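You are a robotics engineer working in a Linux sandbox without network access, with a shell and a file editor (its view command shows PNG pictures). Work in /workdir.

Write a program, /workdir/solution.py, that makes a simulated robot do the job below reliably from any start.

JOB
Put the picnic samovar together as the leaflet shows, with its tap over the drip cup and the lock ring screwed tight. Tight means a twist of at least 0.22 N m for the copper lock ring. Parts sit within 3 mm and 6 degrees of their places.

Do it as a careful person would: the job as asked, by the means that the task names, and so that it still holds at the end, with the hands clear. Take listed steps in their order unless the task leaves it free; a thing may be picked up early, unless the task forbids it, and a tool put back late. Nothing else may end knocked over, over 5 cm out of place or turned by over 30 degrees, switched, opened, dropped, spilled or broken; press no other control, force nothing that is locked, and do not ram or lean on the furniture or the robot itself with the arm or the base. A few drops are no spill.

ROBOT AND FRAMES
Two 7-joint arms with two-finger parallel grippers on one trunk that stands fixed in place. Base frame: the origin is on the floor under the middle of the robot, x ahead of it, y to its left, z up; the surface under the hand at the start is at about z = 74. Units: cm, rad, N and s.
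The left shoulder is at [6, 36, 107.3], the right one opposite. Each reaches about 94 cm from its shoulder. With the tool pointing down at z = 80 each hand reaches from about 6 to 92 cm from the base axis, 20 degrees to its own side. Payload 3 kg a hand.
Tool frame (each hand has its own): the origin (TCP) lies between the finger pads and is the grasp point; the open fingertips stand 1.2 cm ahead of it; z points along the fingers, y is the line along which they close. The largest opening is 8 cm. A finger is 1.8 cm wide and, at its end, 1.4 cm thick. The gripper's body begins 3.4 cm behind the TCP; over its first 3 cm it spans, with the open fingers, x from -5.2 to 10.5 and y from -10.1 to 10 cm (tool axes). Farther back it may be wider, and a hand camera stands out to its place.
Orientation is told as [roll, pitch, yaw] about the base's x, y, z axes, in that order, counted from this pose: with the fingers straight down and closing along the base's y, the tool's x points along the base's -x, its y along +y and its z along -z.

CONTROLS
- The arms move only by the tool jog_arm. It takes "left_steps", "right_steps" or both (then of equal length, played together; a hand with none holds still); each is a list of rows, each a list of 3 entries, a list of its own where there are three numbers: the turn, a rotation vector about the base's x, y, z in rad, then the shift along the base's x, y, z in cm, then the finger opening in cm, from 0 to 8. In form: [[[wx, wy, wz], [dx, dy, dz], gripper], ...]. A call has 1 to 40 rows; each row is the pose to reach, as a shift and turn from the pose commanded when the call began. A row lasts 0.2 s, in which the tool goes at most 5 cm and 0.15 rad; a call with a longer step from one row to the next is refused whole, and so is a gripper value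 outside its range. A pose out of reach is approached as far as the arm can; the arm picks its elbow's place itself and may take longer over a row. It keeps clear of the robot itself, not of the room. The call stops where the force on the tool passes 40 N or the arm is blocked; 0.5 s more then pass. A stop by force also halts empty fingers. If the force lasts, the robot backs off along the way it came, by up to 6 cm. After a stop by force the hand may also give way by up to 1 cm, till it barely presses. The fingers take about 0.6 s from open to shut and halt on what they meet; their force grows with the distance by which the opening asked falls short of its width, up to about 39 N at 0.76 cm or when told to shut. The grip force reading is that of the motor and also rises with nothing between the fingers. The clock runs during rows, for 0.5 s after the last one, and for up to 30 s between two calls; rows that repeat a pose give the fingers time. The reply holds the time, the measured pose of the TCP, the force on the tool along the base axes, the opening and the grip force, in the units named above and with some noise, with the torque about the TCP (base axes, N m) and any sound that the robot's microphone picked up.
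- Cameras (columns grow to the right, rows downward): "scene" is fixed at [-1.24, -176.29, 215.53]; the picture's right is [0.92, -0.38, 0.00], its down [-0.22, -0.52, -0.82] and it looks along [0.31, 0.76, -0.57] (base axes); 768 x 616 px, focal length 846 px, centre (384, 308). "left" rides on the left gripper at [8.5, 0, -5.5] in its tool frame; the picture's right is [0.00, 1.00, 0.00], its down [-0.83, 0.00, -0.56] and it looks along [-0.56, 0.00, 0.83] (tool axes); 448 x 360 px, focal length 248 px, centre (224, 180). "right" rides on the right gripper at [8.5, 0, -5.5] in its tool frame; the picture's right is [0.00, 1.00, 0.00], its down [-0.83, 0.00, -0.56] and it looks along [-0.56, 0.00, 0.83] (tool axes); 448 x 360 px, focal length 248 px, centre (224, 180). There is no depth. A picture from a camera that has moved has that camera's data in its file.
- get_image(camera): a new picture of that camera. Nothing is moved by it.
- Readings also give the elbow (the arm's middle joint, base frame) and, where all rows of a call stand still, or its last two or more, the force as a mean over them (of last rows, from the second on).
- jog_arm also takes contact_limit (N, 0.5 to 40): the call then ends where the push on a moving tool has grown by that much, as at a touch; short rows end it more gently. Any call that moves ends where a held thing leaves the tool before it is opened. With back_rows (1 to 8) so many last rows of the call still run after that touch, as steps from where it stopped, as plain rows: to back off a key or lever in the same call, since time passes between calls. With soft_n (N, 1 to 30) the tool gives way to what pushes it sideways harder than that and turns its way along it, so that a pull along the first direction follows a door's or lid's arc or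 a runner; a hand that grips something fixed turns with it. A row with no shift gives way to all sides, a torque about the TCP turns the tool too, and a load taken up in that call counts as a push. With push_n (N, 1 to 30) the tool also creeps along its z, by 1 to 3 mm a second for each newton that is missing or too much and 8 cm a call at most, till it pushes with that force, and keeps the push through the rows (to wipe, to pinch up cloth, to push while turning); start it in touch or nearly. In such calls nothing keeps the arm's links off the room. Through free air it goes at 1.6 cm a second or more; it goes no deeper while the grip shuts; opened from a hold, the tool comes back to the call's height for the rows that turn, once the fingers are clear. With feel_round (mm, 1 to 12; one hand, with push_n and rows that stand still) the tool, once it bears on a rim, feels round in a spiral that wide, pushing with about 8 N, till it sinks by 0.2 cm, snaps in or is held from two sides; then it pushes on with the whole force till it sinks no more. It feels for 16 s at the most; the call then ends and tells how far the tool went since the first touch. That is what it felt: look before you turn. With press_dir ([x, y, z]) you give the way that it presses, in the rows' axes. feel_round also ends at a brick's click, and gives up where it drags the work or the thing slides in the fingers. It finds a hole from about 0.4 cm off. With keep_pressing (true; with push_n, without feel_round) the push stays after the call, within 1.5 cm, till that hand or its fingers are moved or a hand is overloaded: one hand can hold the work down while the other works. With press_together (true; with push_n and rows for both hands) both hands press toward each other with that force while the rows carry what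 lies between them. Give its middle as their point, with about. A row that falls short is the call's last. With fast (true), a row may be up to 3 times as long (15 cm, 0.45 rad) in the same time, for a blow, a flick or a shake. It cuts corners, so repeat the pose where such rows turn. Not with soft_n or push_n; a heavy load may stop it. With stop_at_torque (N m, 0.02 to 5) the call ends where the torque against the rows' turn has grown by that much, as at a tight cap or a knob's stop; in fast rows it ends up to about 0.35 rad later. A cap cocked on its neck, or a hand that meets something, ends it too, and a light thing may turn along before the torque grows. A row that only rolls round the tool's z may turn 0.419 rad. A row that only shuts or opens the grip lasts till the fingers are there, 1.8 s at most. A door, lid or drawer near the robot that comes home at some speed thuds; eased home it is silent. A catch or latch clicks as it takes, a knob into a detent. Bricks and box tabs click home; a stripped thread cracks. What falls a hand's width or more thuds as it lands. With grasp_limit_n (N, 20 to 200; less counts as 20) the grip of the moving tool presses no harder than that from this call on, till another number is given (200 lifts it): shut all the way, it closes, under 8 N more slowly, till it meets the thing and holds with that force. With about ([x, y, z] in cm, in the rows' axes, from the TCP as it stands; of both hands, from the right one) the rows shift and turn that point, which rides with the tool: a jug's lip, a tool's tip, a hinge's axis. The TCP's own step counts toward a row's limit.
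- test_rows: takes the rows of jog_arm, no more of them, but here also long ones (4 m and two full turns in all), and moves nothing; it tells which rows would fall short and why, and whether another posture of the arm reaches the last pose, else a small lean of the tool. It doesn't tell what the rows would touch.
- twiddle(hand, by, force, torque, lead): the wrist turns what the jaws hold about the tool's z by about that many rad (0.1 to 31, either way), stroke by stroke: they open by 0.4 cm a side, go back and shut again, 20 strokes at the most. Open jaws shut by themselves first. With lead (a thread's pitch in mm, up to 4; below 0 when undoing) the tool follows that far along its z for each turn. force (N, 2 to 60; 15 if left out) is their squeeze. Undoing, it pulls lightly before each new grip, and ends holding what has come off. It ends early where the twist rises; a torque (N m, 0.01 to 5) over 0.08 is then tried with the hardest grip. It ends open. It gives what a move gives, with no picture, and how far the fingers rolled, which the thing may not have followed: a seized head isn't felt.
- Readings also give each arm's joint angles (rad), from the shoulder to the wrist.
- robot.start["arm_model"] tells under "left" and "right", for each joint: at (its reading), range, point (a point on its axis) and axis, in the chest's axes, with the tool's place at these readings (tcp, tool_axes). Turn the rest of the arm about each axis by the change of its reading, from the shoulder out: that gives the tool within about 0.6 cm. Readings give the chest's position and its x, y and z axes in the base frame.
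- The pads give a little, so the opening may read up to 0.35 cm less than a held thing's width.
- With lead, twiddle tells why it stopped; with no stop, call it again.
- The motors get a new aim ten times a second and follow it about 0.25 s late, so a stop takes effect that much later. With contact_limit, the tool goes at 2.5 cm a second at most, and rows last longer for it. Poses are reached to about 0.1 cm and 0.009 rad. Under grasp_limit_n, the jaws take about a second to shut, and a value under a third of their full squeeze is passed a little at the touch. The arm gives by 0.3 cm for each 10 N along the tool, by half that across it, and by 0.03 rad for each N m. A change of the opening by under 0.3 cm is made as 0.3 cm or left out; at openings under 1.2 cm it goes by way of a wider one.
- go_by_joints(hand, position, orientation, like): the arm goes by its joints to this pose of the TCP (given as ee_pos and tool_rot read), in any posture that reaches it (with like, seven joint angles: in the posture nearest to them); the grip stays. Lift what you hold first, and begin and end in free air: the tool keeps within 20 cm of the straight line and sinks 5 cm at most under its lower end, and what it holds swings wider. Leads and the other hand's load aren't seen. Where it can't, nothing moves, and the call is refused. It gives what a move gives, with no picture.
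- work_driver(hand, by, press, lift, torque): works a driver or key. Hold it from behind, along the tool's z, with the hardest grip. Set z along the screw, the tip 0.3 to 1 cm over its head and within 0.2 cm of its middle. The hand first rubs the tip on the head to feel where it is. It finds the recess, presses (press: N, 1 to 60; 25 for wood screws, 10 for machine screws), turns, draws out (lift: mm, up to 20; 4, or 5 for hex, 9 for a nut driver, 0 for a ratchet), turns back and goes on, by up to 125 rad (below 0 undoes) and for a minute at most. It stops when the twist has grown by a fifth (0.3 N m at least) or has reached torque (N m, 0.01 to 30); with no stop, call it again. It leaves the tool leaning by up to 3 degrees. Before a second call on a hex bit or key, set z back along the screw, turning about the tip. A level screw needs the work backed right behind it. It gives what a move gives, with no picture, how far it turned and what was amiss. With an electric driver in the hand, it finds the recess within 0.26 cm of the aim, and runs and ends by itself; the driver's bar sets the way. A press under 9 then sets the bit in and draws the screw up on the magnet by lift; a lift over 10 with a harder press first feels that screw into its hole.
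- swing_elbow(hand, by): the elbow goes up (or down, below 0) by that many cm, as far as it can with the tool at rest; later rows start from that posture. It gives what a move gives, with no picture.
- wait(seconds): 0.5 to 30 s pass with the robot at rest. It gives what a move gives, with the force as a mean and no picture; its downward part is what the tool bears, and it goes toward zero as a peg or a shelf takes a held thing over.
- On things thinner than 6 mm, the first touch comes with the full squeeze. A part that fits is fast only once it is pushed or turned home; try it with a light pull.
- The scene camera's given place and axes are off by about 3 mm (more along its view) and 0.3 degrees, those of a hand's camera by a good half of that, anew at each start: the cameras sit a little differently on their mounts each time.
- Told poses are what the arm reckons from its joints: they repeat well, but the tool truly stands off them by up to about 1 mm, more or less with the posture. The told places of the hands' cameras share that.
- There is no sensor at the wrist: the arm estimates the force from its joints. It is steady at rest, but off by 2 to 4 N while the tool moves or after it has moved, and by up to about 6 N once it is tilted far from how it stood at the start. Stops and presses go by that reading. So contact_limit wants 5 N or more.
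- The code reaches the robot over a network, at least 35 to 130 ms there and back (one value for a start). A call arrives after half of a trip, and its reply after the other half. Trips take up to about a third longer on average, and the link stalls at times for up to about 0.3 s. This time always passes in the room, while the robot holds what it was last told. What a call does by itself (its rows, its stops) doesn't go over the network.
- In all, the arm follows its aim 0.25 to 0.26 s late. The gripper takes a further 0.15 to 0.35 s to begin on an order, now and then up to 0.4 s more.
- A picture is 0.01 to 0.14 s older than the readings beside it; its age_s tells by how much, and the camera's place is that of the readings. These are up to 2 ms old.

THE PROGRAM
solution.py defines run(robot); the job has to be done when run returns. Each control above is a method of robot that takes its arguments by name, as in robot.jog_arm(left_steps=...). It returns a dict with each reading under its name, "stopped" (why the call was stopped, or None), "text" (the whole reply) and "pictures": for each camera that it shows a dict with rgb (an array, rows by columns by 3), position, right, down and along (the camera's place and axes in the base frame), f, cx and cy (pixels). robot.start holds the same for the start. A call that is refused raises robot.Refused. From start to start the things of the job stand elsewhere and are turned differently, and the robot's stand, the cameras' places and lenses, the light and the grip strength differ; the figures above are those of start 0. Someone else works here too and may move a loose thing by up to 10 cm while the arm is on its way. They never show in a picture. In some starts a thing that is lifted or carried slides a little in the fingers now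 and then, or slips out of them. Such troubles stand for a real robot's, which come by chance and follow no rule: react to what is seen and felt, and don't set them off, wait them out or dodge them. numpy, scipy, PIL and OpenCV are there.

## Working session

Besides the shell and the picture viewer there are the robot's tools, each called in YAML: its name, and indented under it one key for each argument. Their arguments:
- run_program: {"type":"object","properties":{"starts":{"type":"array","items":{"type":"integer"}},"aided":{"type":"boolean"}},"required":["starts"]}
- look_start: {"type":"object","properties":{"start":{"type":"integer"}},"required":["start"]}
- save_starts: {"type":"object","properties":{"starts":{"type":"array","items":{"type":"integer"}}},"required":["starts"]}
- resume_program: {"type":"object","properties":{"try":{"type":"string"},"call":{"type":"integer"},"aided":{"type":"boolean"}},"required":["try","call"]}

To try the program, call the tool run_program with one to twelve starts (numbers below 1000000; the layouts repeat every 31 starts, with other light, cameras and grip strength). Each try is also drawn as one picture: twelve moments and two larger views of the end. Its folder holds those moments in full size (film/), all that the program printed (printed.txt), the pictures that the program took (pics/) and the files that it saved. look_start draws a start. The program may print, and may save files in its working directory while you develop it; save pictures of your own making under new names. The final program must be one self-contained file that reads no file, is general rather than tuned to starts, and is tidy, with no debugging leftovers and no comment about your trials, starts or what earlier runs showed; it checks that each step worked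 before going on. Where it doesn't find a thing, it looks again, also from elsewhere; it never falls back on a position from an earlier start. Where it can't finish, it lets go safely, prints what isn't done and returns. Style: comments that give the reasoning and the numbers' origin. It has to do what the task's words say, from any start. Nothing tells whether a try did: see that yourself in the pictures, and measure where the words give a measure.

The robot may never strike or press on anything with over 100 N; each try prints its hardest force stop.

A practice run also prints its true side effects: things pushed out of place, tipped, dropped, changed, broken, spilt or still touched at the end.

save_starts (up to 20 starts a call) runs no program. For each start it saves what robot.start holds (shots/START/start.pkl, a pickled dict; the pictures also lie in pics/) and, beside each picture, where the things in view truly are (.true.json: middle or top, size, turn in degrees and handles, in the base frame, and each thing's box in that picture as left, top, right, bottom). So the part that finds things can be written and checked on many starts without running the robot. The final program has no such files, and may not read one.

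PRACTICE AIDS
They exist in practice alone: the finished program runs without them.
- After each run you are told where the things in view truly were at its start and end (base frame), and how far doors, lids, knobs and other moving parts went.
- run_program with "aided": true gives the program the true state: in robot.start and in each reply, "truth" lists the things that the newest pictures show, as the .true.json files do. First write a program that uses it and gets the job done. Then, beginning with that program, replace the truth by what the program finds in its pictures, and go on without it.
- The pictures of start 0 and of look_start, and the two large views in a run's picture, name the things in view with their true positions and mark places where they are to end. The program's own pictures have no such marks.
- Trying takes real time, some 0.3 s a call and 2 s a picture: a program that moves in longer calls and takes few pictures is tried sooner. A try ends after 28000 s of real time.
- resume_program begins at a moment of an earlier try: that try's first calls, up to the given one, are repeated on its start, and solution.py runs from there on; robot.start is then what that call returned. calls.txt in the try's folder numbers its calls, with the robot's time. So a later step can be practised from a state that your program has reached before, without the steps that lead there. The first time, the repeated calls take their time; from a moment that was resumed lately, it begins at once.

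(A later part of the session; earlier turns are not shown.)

```bash
cd /workdir && cat src/e_arm.py src/f_table.py
```

```text
# ---------------------------------------------------------------- the arms

class Mishap(Exception):
    """A step went wrong in a way that a fresh look and another try may mend."""


class Arm:
    """One arm: its readings, its reach, and its moves along lines."""
    # From the arm's model: the wrist lies 20.7 cm behind the TCP and 8.8 cm beside the tool's axis,
    # and at most 71.9 cm from the shoulder. The last joint's range is -3.65 to 2.08 rad; TWIST keeps inside it.
    WRIST_BACK, WRIST_ASIDE, STRETCH, TWIST = 20.7, 8.8, 71.9, (-3.3, 1.85)

    def __init__(self, robot, side):
        self.robot, self.side, self.sign = robot, side, 1 if side == "left" else -1
        chest = frame(robot.start["chest position"], np.transpose(robot.start["chest axes"]))
        self.shoulder = carry(chest, robot.start["arm_model"][side]["point"][0])
        self.held, self.grip = None, None  # the part in the fingers, and its pose in the tool's frame
        self.source = None  # the part's pose and the tool's when it was taken, and the opening round it
        self.drops = {}     # the poses in which parts were last held before they slipped
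        self.mounts = []    # measures of the camera's mount
        self.read(robot.start)
        self.opening = min(self.width, 8.0)

    def read(self, reply):
        roll, pitch, yaw = reply[self.side + "_tool_rot"]
        self.pose = tool_at(reply[self.side + "_ee_pos"], yaw, pitch, roll)
        self.width, self.torque = reply[self.side + "_width"], reply[self.side + "_torque"]
        # Steep leans swing the elbow sideways, and it stays there; the shoulder then soon meets a stop.
        self.swivelled = abs(reply[self.side + "_joint angles"][2]) > 0.7
        return reply

    def look(self):
        """A view through this hand's camera. The first ones with open fingers also tell its true mount."""
        picture = self.robot.get_image(camera=self.side)["pictures"][self.side]
        if len(self.mounts) < 5 and self.width > 7.5 and not self.held:
            self.mounts.append(mount_error(View(picture, self.pose, self.width)))
        return View(picture, self.pose, self.width, np.median(self.mounts or [np.zeros(3)], 0))

    def bearing(self, pose):
        return np.arctan2(*(pose[:3, 3] - self.shoulder)[1::-1])

    def angles(self, pose):
        """Yaw, pitch and roll of a pose, the yaw taken within the last joint's range."""
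        roll, pitch, yaw = Rotation.from_matrix(pose[:3, :3] @ TOOL_DOWN).as_euler("xyz")
        near = self.bearing(pose) + self.sign * np.mean(self.TWIST)
        return np.array([near + wrap(yaw - near), pitch, roll])

    def line(self, one, two, spacing=1.0):
        """Poses from one to the other, that many cm apart; 12 cm count for a rad, about the hand's own size."""
        start, swing, way = self.angles(one), self.angles(two) - self.angles(one), (two - one)[:3, 3]
        count = int(max(np.linalg.norm(way[:2]), 12 * np.abs(swing).max()) / spacing) + 2
        return [tool_at(one[:3, 3] + share * way, *(start + share * swing)) for share in np.linspace(0, 1, count)]

    def rows(self, poses):
        """Rows count from the measured pose, so each call also takes out the last one's error."""
        return {self.side + "_steps": [[turn_vector(pose[:3, :3] @ self.pose[:3, :3].T).tolist(),
                                        (pose[:3, 3] - self.pose[:3, 3]).tolist(), float(self.opening)]
                                       for pose in poses]}

    def can_follow(self, *poses):
        """Whether the joints allow a way through the poses; with a steeply leaning tool, reach alone doesn't tell."""
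        way = [pose for one, two in zip((self.pose, *poses), poses) for pose in self.line(one, two, 10)[1:]]
        return "fall short" not in self.robot.test_rows(**self.rows(way))["text"]

    def wrist(self, pose):
        behind = pose[:3, 3] - self.WRIST_BACK * pose[:3, 2]
        home = self.shoulder - behind
        return behind + self.WRIST_ASIDE * unit(home - (home @ pose[:3, 2]) * pose[:3, 2])

    def spare(self, pose):
        """How many cm farther the arm could stretch at this pose."""
        return self.STRETCH - np.linalg.norm(self.wrist(pose) - self.shoulder)

    def within_reach(self, pose):
        """The pose, drawn level toward the shoulder as far as need be."""
        while (lack := 0.7 - self.spare(pose)) > 0:
            pose = shifted(pose, (lack + 0.05) * unit((self.shoulder - pose[:3, 3]) * [1, 1, 0]))
        return pose

    def forearm(self, pose):
        """Points along the underside of the wrist and forearm, which are about 14 cm thick."""
        wrist = self.wrist(pose)
        along = unit((self.shoulder - wrist) * [1, 1, 0])
        round_it = [7 * (np.sin(a) * np.cross(UP, along) - np.cos(a) * UP) for a in np.linspace(-1.6, 1.6, 11)]
        return np.array([wrist + back * along + out for back in range(-4, 24, 2) for out in round_it])

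    def move(self, *poses, opening=None, step=4.0, rest=1, **options):
        """Goes through the poses at step cm a row; tells whether a touch under contact_limit ended it."""
        self.opening = self.opening if opening is None else opening
        poses = [self.pose, *poses]
        legs = [(b[:3, 3] - a[:3, 3], turn_vector(b[:3, :3] @ a[:3, :3].T)) for a, b in zip(poses, poses[1:])]
        # 0.03 rad of turn count as a cm, which keeps the fastest rows within their limit of 0.15 rad.
        ends = np.cumsum([0] + [max(np.linalg.norm(way), np.linalg.norm(swing) / 0.03, 1e-6) for way, swing in legs])
        path = []
        for done in np.linspace(0, ends[-1], int(ends[-1] / step) + 2)[1:]:
            k = np.searchsorted(ends, done) - 1
            share = (done - ends[k]) / (ends[k + 1] - ends[k])
            path.append(frame(poses[k][:3, 3] + share * legs[k][0], turn(share * legs[k][1]) @ poses[k][:3, :3]))
        path += [poses[-1]] * rest
        for first in range(0, len(path), 40):
            stopped = self.read(self.robot.jog_arm(**self.rows(path[first:first + 40]), **options))["stopped"]
            if self.held and (self.width < 0.15 or "left the tool" in (stopped or "")):
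                lost, self.held = self.held, None
                self.drops[lost] = self.pose @ self.grip
                raise Mishap(f"the {lost} slipped out of the fingers")
            if stopped and options:
                return True
            missed = np.linalg.norm(self.pose[:3, 3] - path[first:first + 40][-1][:3, 3])
            if stopped or (missed > 1.0 and "push_n" not in options):
                raise Mishap(f"the {self.side} arm was held up: {stopped or 'out of reach'}")
        return False

    def feel(self, pose, limit=6.0):
        """Creeps to the pose; tells whether it met something first. 6 N is just above the reading's drift."""
        return self.move(pose, step=0.25 if self.held else 0.5, contact_limit=limit)

    def fingers_to(self, opening):
        self.move(self.pose, opening=opening, rest=2)

    def unswivel(self):
        """Brings the elbow back over the line from the shoulder to the hand, which points down in free air."""
        with contextlib.suppress(self.robot.Refused):
            self.read(self.robot.go_by_joints(hand=self.side, position=self.pose[:3, 3].tolist(),
                                              orientation=[0, 0, 0], like=[0, -0.4, 0, 2.55, 0, 1.0, 0]))

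    def things(self):
        """The hand and what it holds, as (shape, pose)."""
        load = [(SHAPES[self.held], self.pose @ self.grip)] if self.held else []
        return [(PALM, self.pose), *fingers(self.pose, self.width), *load]


# ---------------------------------------------------------------- the table

LEANS = (0, -0.1, -0.2, -0.3, -0.45, -0.6, 0.15)  # rad; leaning ahead adds about 3 cm of reach for each 0.2
TABLE, TRAY_FLOOR = 74.0, 0.6  # the top's height as the task gives it; a tray's floor above that
SWINGS = np.arange(-6, 6) * np.pi / 6
LEEWAY = 1.1    # cm that the fingers open beyond a toppled part's width; it is seen to about 0.2 cm
TOPPLED = 0.15  # rad of tilt from which a part no longer suits its usual grasp

# grasp: the tool's pose against the part. back: the way in which it comes from, for each cm of height.
# opening, width: of the fingers, round the part and on it. goal: the pose that the part is to get.
Plan = collections.namedtuple("Plan", "cost arm grasp back opening width goal", defaults=[None] * 6)
NO_PLAN = Plan(np.inf)


def skin_of(things, spacing):
    return np.concatenate([carry(pose, shape.skin(spacing)[0]) for shape, pose in things])


def distances(points, things):
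    """How far each point is from the things, told up to 3 cm."""
    least = np.full(len(points), 3.0)
    for shape, pose in things:
        near = np.linalg.norm(points - carry(pose, shape.middle), axis=1) < shape.radius + 3
        if near.any():
            least[near] = np.minimum(least[near], shape.distance(carry(inverse(pose), points[near])))
    return least


def clearance(points, things):
    return distances(points, things).min()


def overhung(movers, things, margin=0.0):
    """Whether the things, grown by a margin, keep the movers from going straight up."""
    points = np.concatenate([np.zeros((0, 3))] + [carry(pose, shape.skin()[0] + margin * shape.skin()[1])
                                                  for shape, pose in things if shape is not TRAY])
    for shape, pose in movers:
        back, middle = inverse(pose), carry(pose, shape.middle)
        near = points[np.linalg.norm((points - middle)[:, :2], axis=1) < shape.radius]
        if shape.hides(carry(back, near), carry(back, middle - 1e4 * UP)).any():  # as seen from far below
            return True
    return False


def lowest(things):
    return skin_of(things, 0.4)[:, 2].min()


def headroom(name, pose, tool):
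    """How far the tool rises from a grasp till its fingertips, 1.2 cm ahead, are over the part."""
    return skin_of([(SHAPES[name], pose)], 0.4)[:, 2].max() - tool[2, 3] + 1.2


def hovering(name, pose, tool, back):
    """The tool's pose 5 cm before it gets round a part."""
    return shifted(tool, back * headroom(name, pose, tool) + 5 * unit(back))


def bears(lower, upper):
    return upper is not None and (upper == lower or bears(lower, PARTS[upper].on))


class Table:
    """What stands on the table, as last seen."""

    def __init__(self):
        self.trays, self.stands = [], []
        self.poses = {}   # of the parts that no hand holds
        self.seated = []  # the parts of the samovar so far

    def things(self, *without):
        return ([(TRAY, pose) for pose in self.trays] + [(STAND, pose) for pose in self.stands]
                + [(SHAPES[name], pose) for name, pose in self.poses.items() if name not in without])

    def screens(self):
        """The things that may hide a fallen part."""
        return [(FOOT_BODY if shape is SHAPES["foot"] else shape, pose) for shape, pose in self.things()]

    def loose(self):
        return [name for name in self.poses if name not in self.seated]

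    def toppled(self, name):
        return tilt_of(self.poses[name]) > TOPPLED

    def imagine(self, without=(), **poses):
        """A copy of the table with some parts gone or elsewhere."""
        table = copy.copy(self)
        table.poses = {name: pose for name, pose in {**self.poses, **poses}.items() if name not in without}
        return table

    def on_tray(self, points, inset=0.0):
        inside = [(np.abs(carry(inverse(pose), points)[:, :2]) < TRAY_HALF - inset).all(1) for pose in self.trays]
        return np.any([np.zeros(len(points), bool), *inside], 0)

    def level(self, points):
        """The height of the ground at the points."""
        return TABLE + TRAY_FLOOR * self.on_tray(points)

    def ground(self, step):
        """A grid of places on the ground, as far as the hands can fetch a thing from."""
        front = self.span()[0] - 3 if self.trays else 48
        grid = np.stack(np.meshgrid(np.arange(front, 98, step), np.arange(-66, 66, step), [0.0]), -1).reshape(-1, 3)
        grid[:, 2] = self.level(grid)
        return grid

    def grounded(self, name, pose):
        """The pose, raised or lowered till the part bears on the ground."""
        points = skin_of([(SHAPES[name], pose)], 0.5)
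        return shifted(pose, UP * (self.level(points) - points[:, 2]).max())

    def settled(self, name, pose):
        """A pose that was seen, made exact where the part stands on the ground within the error of sight."""
        if name == "ring" and pose[2, 2] < 0:  # it is the same either way up
            pose = pose @ frame(2 * SHAPES[name].middle, turn([np.pi, 0, 0]))
        standing = self.grounded(name, upright(*pose[:3, 3], heading_of(pose)))
        return standing if tilt_of(pose) < 0.07 and abs(standing[2, 3] - pose[2, 3]) < 0.25 else pose

    def taken(self, name, pose, things=None):
        """Whether the part would pass through another one there, more than by a touch."""
        parts = [thing for thing in things or self.things(name) if thing[0] not in (TRAY, STAND)]
        return (distances(skin_of([(SHAPES[name], pose)], 0.5), parts) < 0.05).mean() > 0.04

    def span(self):
        """From where to where along x the top is known to be free: as far as the trays show, and 2 cm more."""
        ends = [carry(pose, (*(TRAY_HALF * corner), 0))[0] for pose in self.trays
                for corner in itertools.product((-1, 1), repeat=2)]
        return min(ends) - 2, max(ends) + 2

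    def relief(self, held):
        """A function that tells, for points, the height of the highest thing within 2 cm.

        Sight from afar is good to 1 cm, and the arm cuts corners by as much. A part that is missing
        may be anywhere, and all but the tank are under 7 cm high."""
        origin, cell = np.array([0, -100]), 0.5
        heights = np.full((260, 400), TABLE + 7 * bool(set(PARTS) - {*self.poses, held}), np.float32)

        def cells(points):
            return tuple(np.clip((points[:, :2] - origin) / cell, 0, np.array(heights.shape) - 1).astype(int).T)

        for thing in self.things():
            points = skin_of([thing], 0.5)
            np.maximum.at(heights, cells(points), points[:, 2])
        heights = cv2.dilate(heights, cv2.getStructuringElement(cv2.MORPH_ELLIPSE, (9, 9)))
        return lambda points: heights[cells(points)]

    def seat(self, name):
        """Where a part belongs. The tank may sit a little askew on the foot; what it bears goes by the two's mean."""
        part, heading = PARTS[name], heading_of(self.poses["foot"])
        if part.on != "foot":
            heading += wrap(heading_of(self.poses["tank"]) - heading) / 2
        return upright(*carry(self.poses[part.on], part.seat), heading)

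    def off_seat(self, name):
        """A part's pose against its seat, less those turns that change nothing."""
        off, alike = inverse(self.seat(name)) @ self.poses[name], PARTS[name].alike
        spin = heading_of(off) if SHAPES[name].round else alike[np.abs(wrap(heading_of(off) - alike)).argmin()]
< truncated lines 288-359 >
...nd overhung([(PALM, tool), *fingers(tool, opening)], things):
            return np.inf
        beyond = body[body[:, 2] < TABLE + 25, 0].max(initial=0) - self.span()[1]  # the leaflet stands there
        return (3 * (np.maximum([1.0, 2.0, 2.0] - gaps, 0) ** 2).sum() + 0.3 * max(0, 3 - spare) ** 2
                + 0.4 * twist ** 2 + 0.2 * max(0, beyond) ** 2)

    def plan(self, name, goal, arms, tries=6):
        """The least awkward way to move a part to the goal; with no goal, to set it upright on a tray."""
        if not self.toppled(name):
            for cramped in (False, True):
                if (plan := self.standing_plan(name, goal, arms, cramped)).arm:
                    return plan
            if not self.on_tray(goal[None, :3, 3])[0]:  # a seat wants the usual grasp; a tray takes any
                return NO_PLAN
        plans = itertools.islice(self.toppled_plans(name, goal, arms), tries)
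        return min(plans, key=lambda plan: plan.cost, default=NO_PLAN)

    def standing_plan(self, name, goal, arms, cramped=False):
        """Where it is cramped, the fingers open less and take the drawer higher up, over a tray's rim."""
        part, pose, others = PARTS[name], self.poses[name], self.things(name)
        stops = [goal] if part.entry[2] else [goal, goal @ frame(part.entry)]
        opening, best = min(part.opening, part.width + 0.9) if cramped else part.opening, NO_PLAN
        for lean, cant, arm in itertools.product(LEANS, part.cants, arms):
            toll = 4 * abs(lean) + 12 * lean ** 2
            if toll > best.cost:
                continue
            # A lean lowers a corner of the 1.8 cm wide fingertips; the grasp rises by as much.
            rise = 0.9 * abs(np.sin(lean)) - 1.2 * (1 - np.cos(lean)) + 0.6 * (cramped and name == "drawer")
            grasps = [upright(*(part.hold + UP * rise), yaw) @ frame(axes=turn([cant, 0, 0])) @ tool_at(0, 0, lean)
                      for yaw in part.closing]
            picks = [self.awkwardness(arm, pose @ grasp, opening, self.things(), 3) for grasp in grasps]
            if toll + min(picks) >= best.cost:
                continue
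            puts = [sum(self.awkwardness(arm, stop @ grasp, opening, others, part.entry[2] + 3) for stop in stops)
                    for grasp in grasps]
            for (i, one), (j, two) in itertools.product(enumerate(part.closing), repeat=2):
                cost = toll + picks[i] + puts[j]
                if cost < best.cost and np.abs(wrap(two - one - part.alike)).min() < 1e-6:
                    best = Plan(cost, arm, grasps[i], UP, opening, part.width, goal @ upright(0, 0, 0, two - one))
        return best

    def raised(self, name, tool, width):
        """Grasps for a pinch at the TCP: the hand rises till its fingertips are free, and the part stays on the pads."""
        tips = np.concatenate([skin_of(fingers(tool, min(width + more, 8)), 0.4) for more in (0.4, LEEWAY)])
        tips = tips[carry(inverse(tool), tips)[:, 2] > -0.6]
        rises = max(0, (self.level(tips) + 0.05 - tips[:, 2]).max()) + np.arange(8) * 0.2
        rises = rises[(rises * abs(tool[2, 0]) < 0.75) & (rises * abs(tool[2, 2]) < 1.05 - 0.2 * (name != "key"))]
        gaps = distances((tips + UP * rises[:, None, None]).reshape(-1, 3), self.things()).reshape(-1, len(tips))
        return [inverse(self.poses[name]) @ shifted(tool, UP * rise) for rise in rises[gaps.min(1) > 0]]

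    def waist_grasps(self, name):
        """Firm grasps of a toppled part from above, with the closing line about level: (grasp, width)."""
        pose, pitches = self.poses[name], np.arange(-24, 24) * np.pi / 24
        level = np.arctan2(pose[2, 1], pose[2, 0]) + ANY
        for (point, width, face), cant, flip in itertools.product(WAISTS[name], PARTS[name].cants, HALF):
            # Flat faces turn to the pads by themselves, so the closing line may be a little off them to be level.
            yaws = level[:12] if face is None else [level[np.abs(wrap(level - face)).argmin()]]
            for yaw, pitch in itertools.product(yaws, pitches):
                waist = pose @ upright(0, 0, 0, yaw) @ frame(point, turn([cant, 0, 0])) @ tool_at(0, flip, pitch)
                if abs(waist[2, 1]) < 0.35 and lean_of(waist) < 1.05:
                    yield from ((grasp, width) for grasp in self.raised(name, waist, width)[:4:3])

    def rough_grasps(self, name):
        """Pinches round a toppled part's middle or ends at any yaw, in which it may turn: (cost, grasp, width)."""
        points = skin_of([(SHAPES[name], self.poses[name])], 0.3)
        order = np.argsort(points @ np.linalg.svd(points - points.mean(0), full_matrices=False)[2][0])
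        ends = [(10, points[end].mean(0)) for end in np.array_split(order, 4)[::3]]
        for (cost, point), yaw, lean in itertools.product([(0, points.mean(0)), *ends], ANY,
                                                          (0, -0.3, 0.3, -0.6, 0.6, -0.8, -1.0)):
            tool = tool_at(point, yaw, lean)
            x, y, z = carry(inverse(tool), points).T
            between = y[(np.abs(x) < 0.9) & (np.abs(z) < 1.2)]
            if len(between) and 0.9 < (width := np.ptp(between)) < 7.3:
                tool = tool @ frame((0, between.min() + width / 2, 0))
                yield from ((cost, grasp, width) for grasp in self.raised(name, tool, width)[:1])

    def toppled_ways(self, name, goal):
        """Grasps of a toppled part, and the pose that it is to get: (cost, grasp, width, pose).

        To set it upright, the hand leans one way at the pick and the other way after. It can swing by about
        1.5 rad, and a part that needs more is let go as near upright as can be."""
        pose = self.poses[name]
        if goal is not None and tilt_of(goal) > TOPPLED:
            yield from ((10 + cost, grasp, width, goal) for cost, grasp, width in self.rough_grasps(name))
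        for grasp, width in self.waist_grasps(name):
            if goal is not None:
                if (lean := lean_of(goal @ grasp)) < 1.4:
                    yield 4 * lean ** 2, grasp, width, goal
                continue
            for lean in (np.arctan2(grasp[2, 0], -grasp[2, 2]), -0.3, -0.45, -0.6, -0.8, 0.7, 0.85, 1.0, 1.15):
                tool = tool_at(0, heading_of(pose @ grasp @ tool_at(0)), lean)
                end = tool @ inverse(grasp)
                floor = lowest([(SHAPES[name], end), *fingers(tool, width)])
                if (abs(lean) < 1.4 and tilt_of(end) < max(0.1, tilt_of(pose) - 0.9)
                        and lowest([(PALM, tool)]) > floor + 0.6):
                    yield 20 * tilt_of(end) + 4 * lean ** 2, grasp, width, shifted(end, -UP * floor)

    def toppled_plans(self, name, goal, arms):
        """Those ways of moving a toppled part that the arms can go, the ones with less lean first."""
        pose = self.poses[name]
        ways = sorted(((toll + 4 * lean_of(pose @ grasp) ** 2, grasp, width, end)
                       for toll, grasp, width, end in self.toppled_ways(name, goal)), key=lambda way: way[0])
        for (toll, grasp, width, end), arm in itertools.product(ways, arms):
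            tool, opening = pose @ grasp, min(width + LEEWAY, 8)
            cost, back = toll + self.awkwardness(arm, tool, opening, self.things(), 0), tool[:3, 2] / tool[2, 2]
            if cost == np.inf or arm.spare(shifted(tool, UP * 2)) < 0.4:
                continue
            over = arm.within_reach(hovering(name, pose, tool, back))
            approach = [(tool + share * (over - tool), share == 1) for share in (0.2, 0.4, 0.6, 1)]
            if any(self.awkwardness(arm, at, opening, self.things(), top) == np.inf for at, top in approach):
                continue
            if not arm.can_follow(over, tool):
                continue
            spins = PARTS[name].alike if tilt_of(end) < TOPPLED else ONE
            ends = self.spots(name, end, SWINGS) if goal is None else [end @ upright(0, 0, 0, spin) for spin in spins]
            rated = ((self.awkwardness(arm, end @ grasp, opening, self.things(name), 5), end) for end in ends)
            for put, end in itertools.islice((entry for entry in rated if entry[0] < 30), 3):
                if arm.can_follow(over, tool, *(shifted(p, UP * 5) for p in (tool, end @ grasp)), end @ grasp):
                    yield Plan(cost + put, arm, grasp, back, opening, width, end)
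                    break

    def spots(self, name, pose, swings=ONE):
        """Poses on the trays with room for the fingers round a part, those first that ask the least way and turn.

        pose: how it is to lie, on a ground at z = 0. swings: the turns that it may be given."""
        shape, others = SHAPES[name], [thing for thing in self.things(name) if thing[0] is not TRAY]
        grid = [(x, y, TRAY_FLOOR) for x in np.arange(-10, 11, 2.5) for y in np.arange(-9, 10, 3)]
        places = np.concatenate([carry(tray, grid) for tray in self.trays])
        options = itertools.product(places[distances(places + UP, others) >= 3], swings)
        pose = shifted(pose, carry(pose, shape.middle) * [-1, -1, 0])
        room = 0.9 if name == "tank" else 1.8  # which is taken by its chimney, over its own middle
        for place, swing in sorted(options, key=lambda option: np.linalg.norm(option[0] - self.poses[name][:3, 3])
                                   + 5 * abs(option[1])):
            spot = upright(*place, swing) @ pose
            points = skin_of([(shape, spot)], 0.7)
            if (self.on_tray(points[points[:, 2] < TABLE + 2.5], 1.5).all() and clearance(points, others) > room
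                    and not overhung([(shape, spot)], others, room)):
                yield spot

    def as_it_lies(self, name):
        """A part's pose, on a ground at z = 0."""
        return shifted(self.poses[name], -UP * lowest([(SHAPES[name], self.poses[name])]))

    def aside(self, name, goal, arms):
        """The part to move first, and a spot for it, so that the hands can get at this one: itself or another."""
        handy = []
        if self.toppled(name) or name not in ("foot", "key"):  # these two can't stand on a tray
            spots = list(itertools.islice(self.spots(name, self.as_it_lies(name), SWINGS), 600))
            for spot in (spots[k] for k in thinned(len(spots), 80)):
                if len(handy) < 8 and self.imagine(**{name: spot}).plan(name, goal, arms, tries=1).arm:
                    if self.plan(name, spot, arms).arm:
                        return name, spot
                    handy.append(spot)
        for aim in (goal, *handy[::3]):
            for move in self.clearings(name, aim, arms):
                return move
        raise Mishap(f"neither hand can take the {name} where it lies")

    def clearings(self, name, goal, arms):
        """Other parts that keep this one from going to the goal, each with a spot where it would not."""
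        # The key needs its stand; of the others, the large ones are left standing where that will do.
        gone = {other for other in self.loose() if other not in (name, "key") and not self.toppled(other)}
        if not self.imagine(gone).plan(name, goal, arms).arm:
            return
        for other in sorted(gone, key=lambda other: -SHAPES[other].radius):
            if self.imagine(gone - {other}).plan(name, goal, arms).arm:
                gone.remove(other)
        for other in sorted(gone, key=lambda other: SHAPES[other].radius):
            swings = ONE if SHAPES[other].round else SWINGS
            for spot in itertools.islice(self.spots(other, self.as_it_lies(other), swings), 60):
                if (self.plan(other, spot, arms).arm
                        and self.imagine(gone - {other}, **{other: spot}).plan(name, goal, arms).arm):
                    yield other, spot

    def plan_twist(self, arms):
        """The least awkward way to turn the ring: its cost, the arm that turns, the arm that holds the
        tank, and that one's pose against the tank, from the side at the handle nearest to it."""
        plans, over_ring = [], tool_at(self.poses["ring"][:3, 3] + PARTS["ring"].hold)
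        for (turner, holder), lean in itertools.product((arms, arms[::-1]), (-1.1, -1.0, -0.9)):
            grasp = tool_at(np.multiply(HANDLE, (1, holder.sign, 1)), -holder.sign * np.pi / 2, lean)
            cost = sum(self.awkwardness(holder, self.poses["tank"] @ grasp @ frame((0, 0, -back)), 8,
                                        self.things("tank"), 0) for back in (0, 6))
            # The turning hand has to point straight down, so it can't lean for more reach.
            spare = turner.spare(over_ring)
            cost += 5 * (lean + 1.1) + (2 * max(0, 2 - spare) ** 2 if spare > 0.3 else np.inf)
            plans.append((cost, turner, holder, grasp))
        return min(plans, key=lambda plan: plan[0])

    def rehearse(self, site, arms):
        """How awkward the steps with little choice of grasp would be with the foot at that site."""
        trial, cost = self.imagine(foot=site), 0
        for name in ("cup", "drawer", "grate", "tank", "key", "lid", "ring"):
            if name in ("drawer", "key") and name in self.loose() and not self.toppled(name):
                cost += trial.standing_plan(name, trial.seat(name), arms).cost
            trial.poses[name] = trial.seat(name)
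        return cost + trial.plan_twist(arms)[0]

    def site(self, arms):
        """Where the foot is to stand: near where it is, with room for the hands and in reach of both."""
        foot, others = self.poses["foot"], self.things("foot", *self.seated)
        drawer = frame(np.add(PARTS["drawer"].seat, PARTS["drawer"].entry))
        room = skin_of([(SHAPES["foot"], np.eye(4)), (SHAPES["drawer"], drawer)], 0.7)
        front, sites = min(self.span()[0], carry(foot, room)[:, 0].min()), []
        for dx, dy, swing in itertools.product(*[np.arange(-12, 13) * 1.5] * 2, np.arange(-4, 5) * 0.12):
            site = upright(foot[0, 3] + dx, foot[1, 3] + dy, TABLE, heading_of(foot) + swing)
            spare = min(arm.spare(tool_at(site[:3, 3] + 22 * UP)) for arm in arms)
            cost = 0.5 * np.hypot(dx, dy) + 4 * abs(swing) + 5 * bool(dx or dy or swing)
            sites.append((cost + max(0, 1 - spare) ** 2 + 15 * max(0, abs(heading_of(site)) - 0.25), site))
        rehearsed = []
        for cost, site in sorted(sites, key=lambda entry: entry[0]):
            points = carry(site, room)
            if points[:, 0].min() >= front - 1e-6 and clearance(points, others) > 1.3:
                rehearsed.append((cost + self.rehearse(site, arms), site))
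                if sum(entry[0] < np.inf for entry in rehearsed) == 20 or len(rehearsed) == 300:
                    break
        cost, site = min(rehearsed, key=lambda entry: entry[0], default=(np.inf, None))
        if cost == np.inf:
            raise Mishap("there is no free place for the foot")
        return site
```

```bash
cd /workdir && sed -n 150,235p src/f_table.py
```

```text
            heading += wrap(heading_of(self.poses["tank"]) - heading) / 2
        return upright(*carry(self.poses[part.on], part.seat), heading)

    def off_seat(self, name):
        """A part's pose against its seat, less those turns that change nothing."""
        off, alike = inverse(self.seat(name)) @ self.poses[name], PARTS[name].alike
        spin = heading_of(off) if SHAPES[name].round else alike[np.abs(wrap(heading_of(off) - alike)).argmin()]
        return off @ upright(0, 0, 0, -spin)

    def in_seat(self, name):
        """The task allows 0.3 cm and 6 degrees; a part that has gone into its seat has less than half that play."""
        off = self.off_seat(name)
        return np.linalg.norm(off[:3, 3]) < 0.35 and tilt_of(off) < 0.07

    def samovar(self):
        """The parts put together so far as one shape, in the foot's frame."""
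        back = inverse(self.poses["foot"])
        return Shape.joined([(SHAPES[name], back @ self.poses[name]) for name in self.seated])

    def set(self, name, pose):
        """Notes a part's pose. In the samovar all parts shift with it, and those that it bears turn with it."""
        if name in self.seated:
            old = self.poses[name]
            for other in self.seated:
                self.poses[other] = (pose @ inverse(old) @ self.poses[other] if bears(name, other)
                                     else shifted(self.poses[other], pose[:3, 3] - old[:3, 3]))
        self.poses[name] = pose

    # ------------------------------------------------------------ ways and grasps

    def route(self, arm, goal, opening):
        """A way for the hand over all things. A load is kept low, and goes round other parts where that is lower."""
        line, relief = arm.line(arm.pose, goal), self.relief(arm.held)
        shares, slope = np.linspace(0, 1, len(line)), 1.5 if arm.held else 0.3
        across = unit(np.cross(UP, (goal - arm.pose)[:3, 3]))
        # Heights are known to 0.3 cm; the palm's and the forearm's own sizes less well.
        tips = carry(inverse(arm.pose), skin_of(arm.things()[1:] + fingers(arm.pose, opening), 1.0))
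        palm, margin = PALM.skin(1.0)[0], 1.2 if arm.held else 2.5

        def need(pose):
            groups = (carry(pose, tips), margin), (np.r_[carry(pose, palm), arm.forearm(pose)], 2.5)
            return pose[2, 3] + max((relief(points) - points[:, 2]).max() + gap for points, gap in groups)

        ways = []
        for bow in (0, 4, -4, 8, -8, 12, -12)[:7 if arm.held and len(line) > 12 else 1]:
            way = [shifted(pose, across * bow * np.sin(np.pi * share)) for pose, share in zip(line, shares)]
            for _ in range(2):  # drawing a pose within reach may bring it over other things
                needs = np.array([need(pose) for pose in way])
                needs[[0, -1]] = np.maximum(needs[[0, -1]], [arm.pose[2, 3], goal[2, 3]])
                heights = (needs - slope * len(way) * np.abs(shares[:, None] - shares)).max(1)
                way = [arm.within_reach(at_height(pose, z)) for pose, z in zip(way, heights)]
            ahead = np.array([pose[0, 3] for pose in way])
            # Near the top's edge a part that slips would end on the floor.
            risk = np.maximum(self.span()[0] + 8 - ahead, ahead + 10 - self.span()[1]).clip(0).mean() if arm.held else 0
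            ways.append((heights.mean() + 0.06 * abs(bow) + risk, way))
        return min(ways, key=lambda entry: entry[0])[1]

    def way_out(self, arm):
        """The least level shift after which a hand that has just raised its load can go straight up."""
        others = self.things(arm.held)
        points = skin_of(arm.things(), 0.5)
        for length, angle in [(0, 0), *itertools.product(np.arange(1, 9), SWINGS)]:
            slide = length * np.array([np.cos(angle), np.sin(angle), 0])
            if (not overhung([(shape, shifted(pose, slide)) for shape, pose in arm.things()], others, 0.4)
                    and all(clearance(points + slide * (k + 1) / length, others) > 0 for k in range(length))):
                return slide
        return np.zeros(3)

    def awkwardness(self, arm, tool, opening, things, rise):
        """How ill the pose suits the arm, which has to rise that far from it; infinite where it can't be taken."""
        twist = arm.sign * (arm.angles(tool)[0] - arm.bearing(tool))
        spare = min(arm.spare(tool), arm.spare(shifted(tool, UP * rise)))
        if not arm.TWIST[0] < twist < arm.TWIST[1] or spare < 0.4:
            return np.inf
        tips = skin_of(fingers(tool, opening), 0.4)
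        body = np.r_[skin_of([(PALM, tool)], 0.8), arm.forearm(tool)]
        # The fingers have to pass close by; the rest of the hand is less well known, and kept farther off.
        gaps = np.array([clearance(tips, things), clearance(body, things), body[:, 2].min() - TABLE])
        if (gaps < [0.0, 0.35, 1.0]).any() or rise and overhung([(PALM, tool), *fingers(tool, opening)], things):
            return np.inf
        beyond = body[body[:, 2] < TABLE + 25, 0].max(initial=0) - self.span()[1]  # the leaflet stands there
        return (3 * (np.maximum([1.0, 2.0, 2.0] - gaps, 0) ** 2).sum() + 0.3 * max(0, 3 - spare) ** 2
                + 0.4 * twist ** 2 + 0.2 * max(0, beyond) ** 2)

    def plan(self, name, goal, arms, tries=6):
        """The least awkward way to move a part to the goal; with no goal, to set it upright on a tray."""
```

```bash
cd /workdir && sed -n 1,310p src/g_job.py
```

```text
# ---------------------------------------------------------------- the job

SURE, DOUBTFUL = 0.42, 0.3  # supports: a part's true outline gets 0.5 to 0.9, a wrong one about CHANCE
# Places of the TCP, 30 cm over the table. The first three show all of it; the others look behind things.
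LOOKOUTS = [(60, -32), (60, 30), (60, 1), (64, -52), (64, 52), (70, -16), (70, 16), (50, -12), (50, 12)]
TWIST = 0.34  # N m: the 0.22 asked for, and twice the noise of a difference of two readings
STROKE = 4.1  # rad of the wrist's 5.7, well clear of its stops
ASKEW = np.radians(3)  # a part turned by more is set right: half of what the task allows


class Job:
    def __init__(self, robot):
        self.robot, self.table = robot, Table()
        self.arms = [Arm(robot, side) for side in ("left", "right")]
        self.site = None  # where the foot was last found to stand well

    # ------------------------------------------------------------ getting about

    def travel(self, arm, goal, opening=None):
        """Straight up, across and straight down."""
        way = self.table.route(arm, goal, opening or arm.width)
        if way[0][2, 3] > arm.pose[2, 3] + 0.5:
            arm.move(way[0], step=2.0 if arm.held else 3.0, rest=0)
        arm.move(*way[1:], opening=opening, step=3.0 if arm.held else 4.0, rest=0)
        arm.move(goal, step=2.0)

    def park(self, arm):
        """Takes a hand back to its own side, off the table."""
        place = tool_at((46, 40 * arm.sign, TABLE + 31))
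        if np.linalg.norm((place - arm.pose)[:3, 3]) > 3:
            self.travel(arm, place)
        if arm.swivelled:
            arm.unswivel()

    def other(self, arm):
        return self.arms[arm is self.arms[0]]

    def hover(self, name, plan):
        """Brings the open fingers 5 cm over a part, the other hand being out of the way."""
        self.park(self.other(plan.arm))
        pose = self.table.poses[name]
        place = hovering(name, pose, pose @ plan.grasp, plan.back)
        self.travel(plan.arm, plan.arm.within_reach(place), opening=plan.opening)

    def view_from(self, tool, arm=None):
        """A view with the tool at that pose, or as near it as reach and room allow."""
        arm = arm or self.arms[int(tool[1, 3] < 0)]
        if abs(self.other(arm).pose[1, 3] - tool[1, 3]) < 45:
            self.park(self.other(arm))
        if arm.swivelled:
            self.park(arm)
        tool = arm.within_reach(tool)
        while clearance(skin_of([(PALM, tool), *fingers(tool, 8)], 1.0), self.table.things()) < 2:
            tool = arm.within_reach(shifted(tool, (-0.5, 0, 1)))
        self.travel(arm, tool, opening=8)
        return arm.look()

    def front_view(self, arm):
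        """A view from over the drip cup, which shows the foot, the tank and its tap together."""
        return self.view_from(self.table.poses["foot"] @ tool_at((-13, 0, 27)), arm)

    def circle(self, shape, pose, yaws=(-1.1, 0, 1.1)):
        """Close views of a thing from several sides; from this height it is in the middle of the picture."""
        return [self.view_from(tool_at(carry(pose, shape.middle) + UP * (7 + shape.radius), yaw)) for yaw in yaws]

    # ------------------------------------------------------------ finding things

    def survey(self, wanted):
        """Looks over the whole table, from more and more places while something is missing."""
        table, views, searched = self.table, [], 0
        trusted = set() if table.poses else set(PARTS)  # before anything has happened, all parts stand upright
        for x, y in LOOKOUTS:
            views.append(self.view_from(tool_at((x, y, TABLE + 30))))
            # The parts' heights go by the trays, so these have to be known first.
            if len(views) >= 3 and (searched or self.find_trays(views)):
                if not searched:
                    self.confirm(views)
                    trusted |= set(table.poses) - {wanted}
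                self.find_parts(views, views[searched:])
                searched = len(views)
                if len(table.poses) == len(PARTS):
                    break
        if not searched:
            raise Mishap("the two trays are nowhere to be seen")
        if "foot" not in table.poses:
            raise Mishap("the foot is nowhere to be seen")
        for name in sorted(set(PARTS) - {"foot", *table.seated}, key=lambda name: -SHAPES[name].radius):
            if name not in trusted or name not in table.poses:
                self.study(name, views)
        if wanted not in table.poses:
            raise Mishap(f"the {wanted} is nowhere to be seen")

    def find_trays(self, views):
        """Tells whether the views show both trays. Their rims are faint and partly hidden, so less support will do."""
        found = [search(view, TRAY, headings(TRAY, np.pi), Table().ground, []) for view in views]
        poses = self.table.trays + [pose for merit, pose in found if merit > DOUBTFUL]
        trays = []
        for seen in sorted((fit(views, TRAY, pose, resting(TRAY, pose, 0.4)) for pose in poses), key=weight)[::-1]:
            if seen.support > DOUBTFUL and all(np.linalg.norm((seen.pose - tray)[:2, 3]) > 26 for tray in trays):
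                trays.append(at_height(seen.pose, TABLE))
        if len(trays) >= 2:
            self.table.trays = trays[:2]
        return len(trays) >= 2

    def confirm(self, views):
        """Finds the samovar again, and forgets the loose parts that are not where they were."""
        table = self.table
        if table.seated:
            shape, pose, others = table.samovar(), table.poses["foot"], table.things(*table.seated)
            seen = fit(views, shape, pose, resting(shape, pose, 0.4), others)
            if seen.support < SURE:
                merit, pose = max((search(view, shape, headings(shape), table.ground, []) for view in views),
                                  key=lambda entry: entry[0])
                if merit > seen.support:
                    seen = fit(views, shape, pose, resting(shape, pose, 0.4), others)
            table.set("foot", at_height(seen.pose, TABLE))
        for name in table.loose():
            pose = table.poses.pop(name)
            seen = fit(views, SHAPES[name], pose, resting(SHAPES[name], pose, 0.2), table.things())
            if seen.support > SURE and seen.share > 0.3:
                table.poses[name] = at_height(seen.pose, pose[2, 3])

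    def find_parts(self, views, fresh):
        """Searches the fresh views for missing parts that stand upright, and judges what it finds by all views."""
        table = self.table
        # The large parts come first, so that their edges can't be taken for the small ones'.
        for names in (("foot", "tank", "lid", "pot"), PARTS, PARTS):
            found, others = [], table.things()
            known = {*table.poses, *["key"] * len(table.stands)}  # the key can stand nowhere but in its stand
            for name, view in itertools.product([name for name in names if name not in known], fresh):
                shape, span = (KEY_IN_STAND, np.pi) if name == "key" else (SHAPES[name], 2 * np.pi)
                merit, pose = search(view, shape, headings(shape, span), table.ground, others)
                if merit > SURE:
                    seen = fit(views, shape, pose, resting(shape, pose, 0.2), others)
                    found.append((merit + 2 * seen.support, name, table.grounded(name, seen.pose)))
            for _, name, pose in sorted(found, key=lambda entry: -entry[0]):
                if name not in table.poses and not table.taken(name, pose):
                    table.poses[name] = pose
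                    table.stands += [pose] * (name == "key")

    def study(self, name, views):
        """Looks closely at each place where a part may be, till it is found, lying in whatever way.

        These are: where it was dropped, where it seems to stand, where the views show its colour, and its seat."""
        table, shape = self.table, SHAPES[name]
        guesses = [table.grounded(name, arm.drops.pop(name)) for arm in self.arms if name in arm.drops]
        guesses += [table.poses.pop(name)] if name in table.poses else table.stands * (name == "key")
        guesses += [frame(at - shape.middle) for at in stray_places(views, shape, table.ground, table.things())[:3]]
        seat = table.seat(name) if name == list(PARTS)[len(table.seated)] else None
        for guess in guesses + [seat] * (seat is not None):
            close, middle, screens = self.circle(shape, guess), carry(guess, shape.middle), table.screens()
            if guess is seat:  # there it lies in front of the samovar, which must not be masked out
                poses = tumbled(close, shape, middle, lambda points: seat[2, 3], [])
            else:
                strays = stray_places(close, shape, table.ground, table.things())
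                places = [middle] + [place for place in strays if np.linalg.norm(place - middle) < 12][:1]
                poses = [pose for place in places for pose in tumbled(close, shape, place, table.level, screens)]
            sightings = [fit(close, shape, pose, adrift(shape, 0.25), screens) for pose in (guess, *poses)]
            # Most parts land upright, and the dark drawer looks much the same upside down.
            for seen in sorted(sightings, key=lambda seen: -weight(seen) * (1 + 0.1 * (tilt_of(seen.pose) < TOPPLED))):
                pose = table.settled(name, seen.pose)
                home = seat is not None and table.imagine(**{name: pose}).in_seat(name)
                # In its seat a part is half hidden and shaded, and touches its neighbours.
                if seen.support > DOUBTFUL if home else seen.support > SURE and not table.taken(name, pose, screens):
                    table.poses[name] = pose
                    return

    def locate(self, name, views, slide, load=(), least=DOUBTFUL):
        """Measures a part anew, near where it was last seen. Standing, its height is known better than seen."""
        shape, pose = SHAPES[name], self.table.poses[name]
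        toppled = self.table.toppled(name)
        seen = fit(views, shape, pose, adrift(shape, slide / 2) if toppled else resting(shape, pose, slide),
                   [*self.table.things(name), *load])
        if seen.share > 0.15:  # else it is too well hidden to tell anything
            if seen.support < least:
                raise Mishap(f"the {name} is not where it was")
            self.table.set(name, at_height(seen.pose, pose[2, 3]) if not toppled else seen.pose)
        return seen

    def recognise(self, name, view):
        """Makes sure from close by of what was seen from afar: which part it is, and which way it faces."""
        table = self.table
        seen, others = self.locate(name, [view], 0.35), table.things(name)
        pose = table.poses[name]
        if name in table.seated or table.toppled(name):
            return seen
        if name in ("tank", "pot"):  # a tap in view is worth over 100 points; without it the headings tie
            table.poses[name] = at_height(righted(view, SHAPES[name], seen, others, 50).pose, pose[2, 3])
        for rival in LOOKALIKES * (name in LOOKALIKES):
            if rival != name and rival not in table.seated:
                better = fit([view], SHAPES[rival], pose, resting(SHAPES[rival], pose, 0.5), others)
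                if better.support > seen.support + 0.15:
                    table.poses[rival] = table.grounded(rival, better.pose)
                    del table.poses[name]
                    raise Mishap(f"what was taken for the {name} is the {rival}")
        return seen

    def watch(self, view):
        """Makes sure that none of the parts in full view has been moved."""
        for name in {"foot", *self.table.loose()}:
            shape, pose = SHAPES[name], self.table.poses[name]
            seen = fit([view], shape, pose, resting(shape, pose, 0.25), self.table.things(name))
            if seen.share > 0.7 and seen.support < CHANCE:
                raise Mishap(f"the {name} is not where it was")

    def locate_held(self, arm, view):
        """Measures the held part anew. Between the pads it mostly slides along them and tips round their axis."""
        shape, expected = SHAPES[arm.held], arm.pose @ arm.grip
        firm, slid = (fit([view], shape, expected, spread, self.table.things(), about=arm.pose)
                      for spread in ([0.06, 0.04, 0.06, 0.005, 0.01, 0.01],
                                     [0.35, 0.05, 0.45, 0.2 / shape.radius, 0.1, 0.04]))
        # While it sits firmly, its height is known better from where it was taken than by sight.
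        seen = firm._replace(pose=at_height(firm.pose, expected[2, 3]))
        if slid.support > firm.support + 0.06 or abs(firm.pose[2, 3] - expected[2, 3]) > 0.25:
            seen = slid
        if seen.support < DOUBTFUL:
            raise Mishap(f"the {arm.held} has shifted in the fingers")
        arm.grip = inverse(arm.pose) @ seen.pose

    # ------------------------------------------------------------ taking and placing

    def take(self, name, goal):
        """Grasps and lifts a part so that it can go to the goal, after moving aside what is in the way."""
        table = self.table
        for _ in range(5):
            plan = table.plan(name, goal, self.arms)
            if not plan.arm:
                self.shift(*table.aside(name, goal, self.arms))
                continue
            self.hover(name, plan)
            expected = table.poses[name]
            seen = self.recognise(name, plan.arm.look())
            if apart(SHAPES[name], expected, table.poses[name]) < 1.0:
                self.grasp(name, plan, max(DOUBTFUL, 0.6 * seen.support))
                self.draw_out(plan.arm)
                return plan
        raise Mishap(f"the {name} can't be got at")

    def grasp(self, name, plan, least=DOUBTFUL):
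        table, arm = self.table, plan.arm

        def over(height):
            return arm.within_reach(shifted(table.poses[name] @ plan.grasp, plan.back * height))

        # Someone may move the part at any time, so it is looked for again just over it and between the fingers.
        for height in (headroom(name, table.poses[name], over(0)) + 0.8, 0):
            if arm.feel(over(height), 8) and arm.pose[2, 3] > over(height + 0.25)[2, 3]:
                raise Mishap(f"the fingers met something over the {name}")
            view = arm.look()
            self.locate(name, [view], 0.1, least=least if height else DOUBTFUL)
        self.watch(view)
        if np.linalg.norm((over(0) - arm.pose)[:3, 3]) > 0.15:
            arm.feel(over(0), 8)
        arm.fingers_to(0)
        # A toppled part may turn between the pads, and get narrower with that.
        if not (0.3 if table.toppled(name) else plan.width - 0.3) < arm.width < plan.width + 0.3:
            arm.fingers_to(plan.opening)
            raise Mishap(f"the fingers missed the {name}")
        pose = table.poses[name]
        arm.held, arm.grip, arm.source = name, inverse(arm.pose) @ pose, (pose, arm.pose, plan.opening)
        arm.grip[1, 3] -= (arm.grip @ plan.grasp)[1, 3]  # closing has drawn it to the middle between the pads
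        if name not in table.seated:
            del table.poses[name]

    def draw_out(self, arm):
        """Raises the held part slowly out of whatever it stands in: the key's stand is 1.2 cm deep."""
        if arm.held == "drawer":  # it can't rise while it is part way in its slot
            seat = self.table.seat("drawer")
            x, y, _ = (inverse(seat) @ arm.pose @ arm.grip)[:3, 3] - PARTS["drawer"].entry
            if abs(x) < 1 and 0 < y < 8:
                arm.move(shifted(arm.pose, -y * seat[:3, 1]), step=0.5, rest=0)
        arm.move(arm.within_reach(shifted(arm.pose, UP * 1.5)), step=0.7, rest=0)
        if (slide := self.table.way_out(arm)).any():  # from under a handle, say; nor is it to be put back there
            arm.move(arm.within_reach(shifted(arm.pose, slide)), step=0.7, rest=0)
            home, tool, opening = arm.source
            arm.source = shifted(home, slide), shifted(tool, slide), opening

    def let_go(self, arm, z):
        """Opens the fingers and draws them up; the part settles at that height, and upright if it nearly is."""
        name, pose = arm.held, arm.pose @ arm.grip
        room = headroom(name, pose, arm.pose)
        self.table.set(name, upright(*pose[:2, 3], z, heading_of(pose)) if tilt_of(pose) < 0.4 else at_height(pose, z))
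        arm.held = None
        arm.fingers_to(arm.source[2])
        arm.move(shifted(arm.pose, UP * 0.5), arm.within_reach(shifted(arm.pose, UP * (room + 4))), step=1.5)

    def set_down(self, arm, tool, z):
        """Lowers the held part with the tool at that pose, till the ground bears it."""
        arm.move(arm.within_reach(shifted(tool, UP * 1.2)), step=0.7)
        arm.feel(arm.within_reach(shifted(tool, UP * -0.6)), 12 if arm.held == "foot" else 6)  # the foot weighs 13 N
        self.let_go(arm, z)

    def tool_for(self, arm, goal, planned):
        """The tool's pose that gives the held part that pose; the planned one where it can't make up for a tip."""
        tool, others = goal @ inverse(arm.grip), self.table.things(arm.held)
        if self.table.awkwardness(arm, tool, arm.width, others, 2) < np.inf and arm.can_follow(shifted(tool, UP)):
            return tool
        return planned

    def shift(self, name, spot):
        """Moves a part to another place on the table; a toppled one, with no place given, to where it can stand."""
        toppled = self.table.toppled(name)
        plan = self.take(name, spot)
        arm, tool = plan.arm, plan.goal @ inverse(plan.arm.grip)
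        if name == "foot":  # it stays between the trays, and passes over their rims at this height
            arm.move(arm.within_reach(shifted(tool, UP * 2.0)), step=1.0)
        else:
            self.travel(arm, arm.within_reach(shifted(tool, UP * 2.5)))
            with contextlib.suppress(Mishap):
                self.locate_held(arm, arm.look())
```

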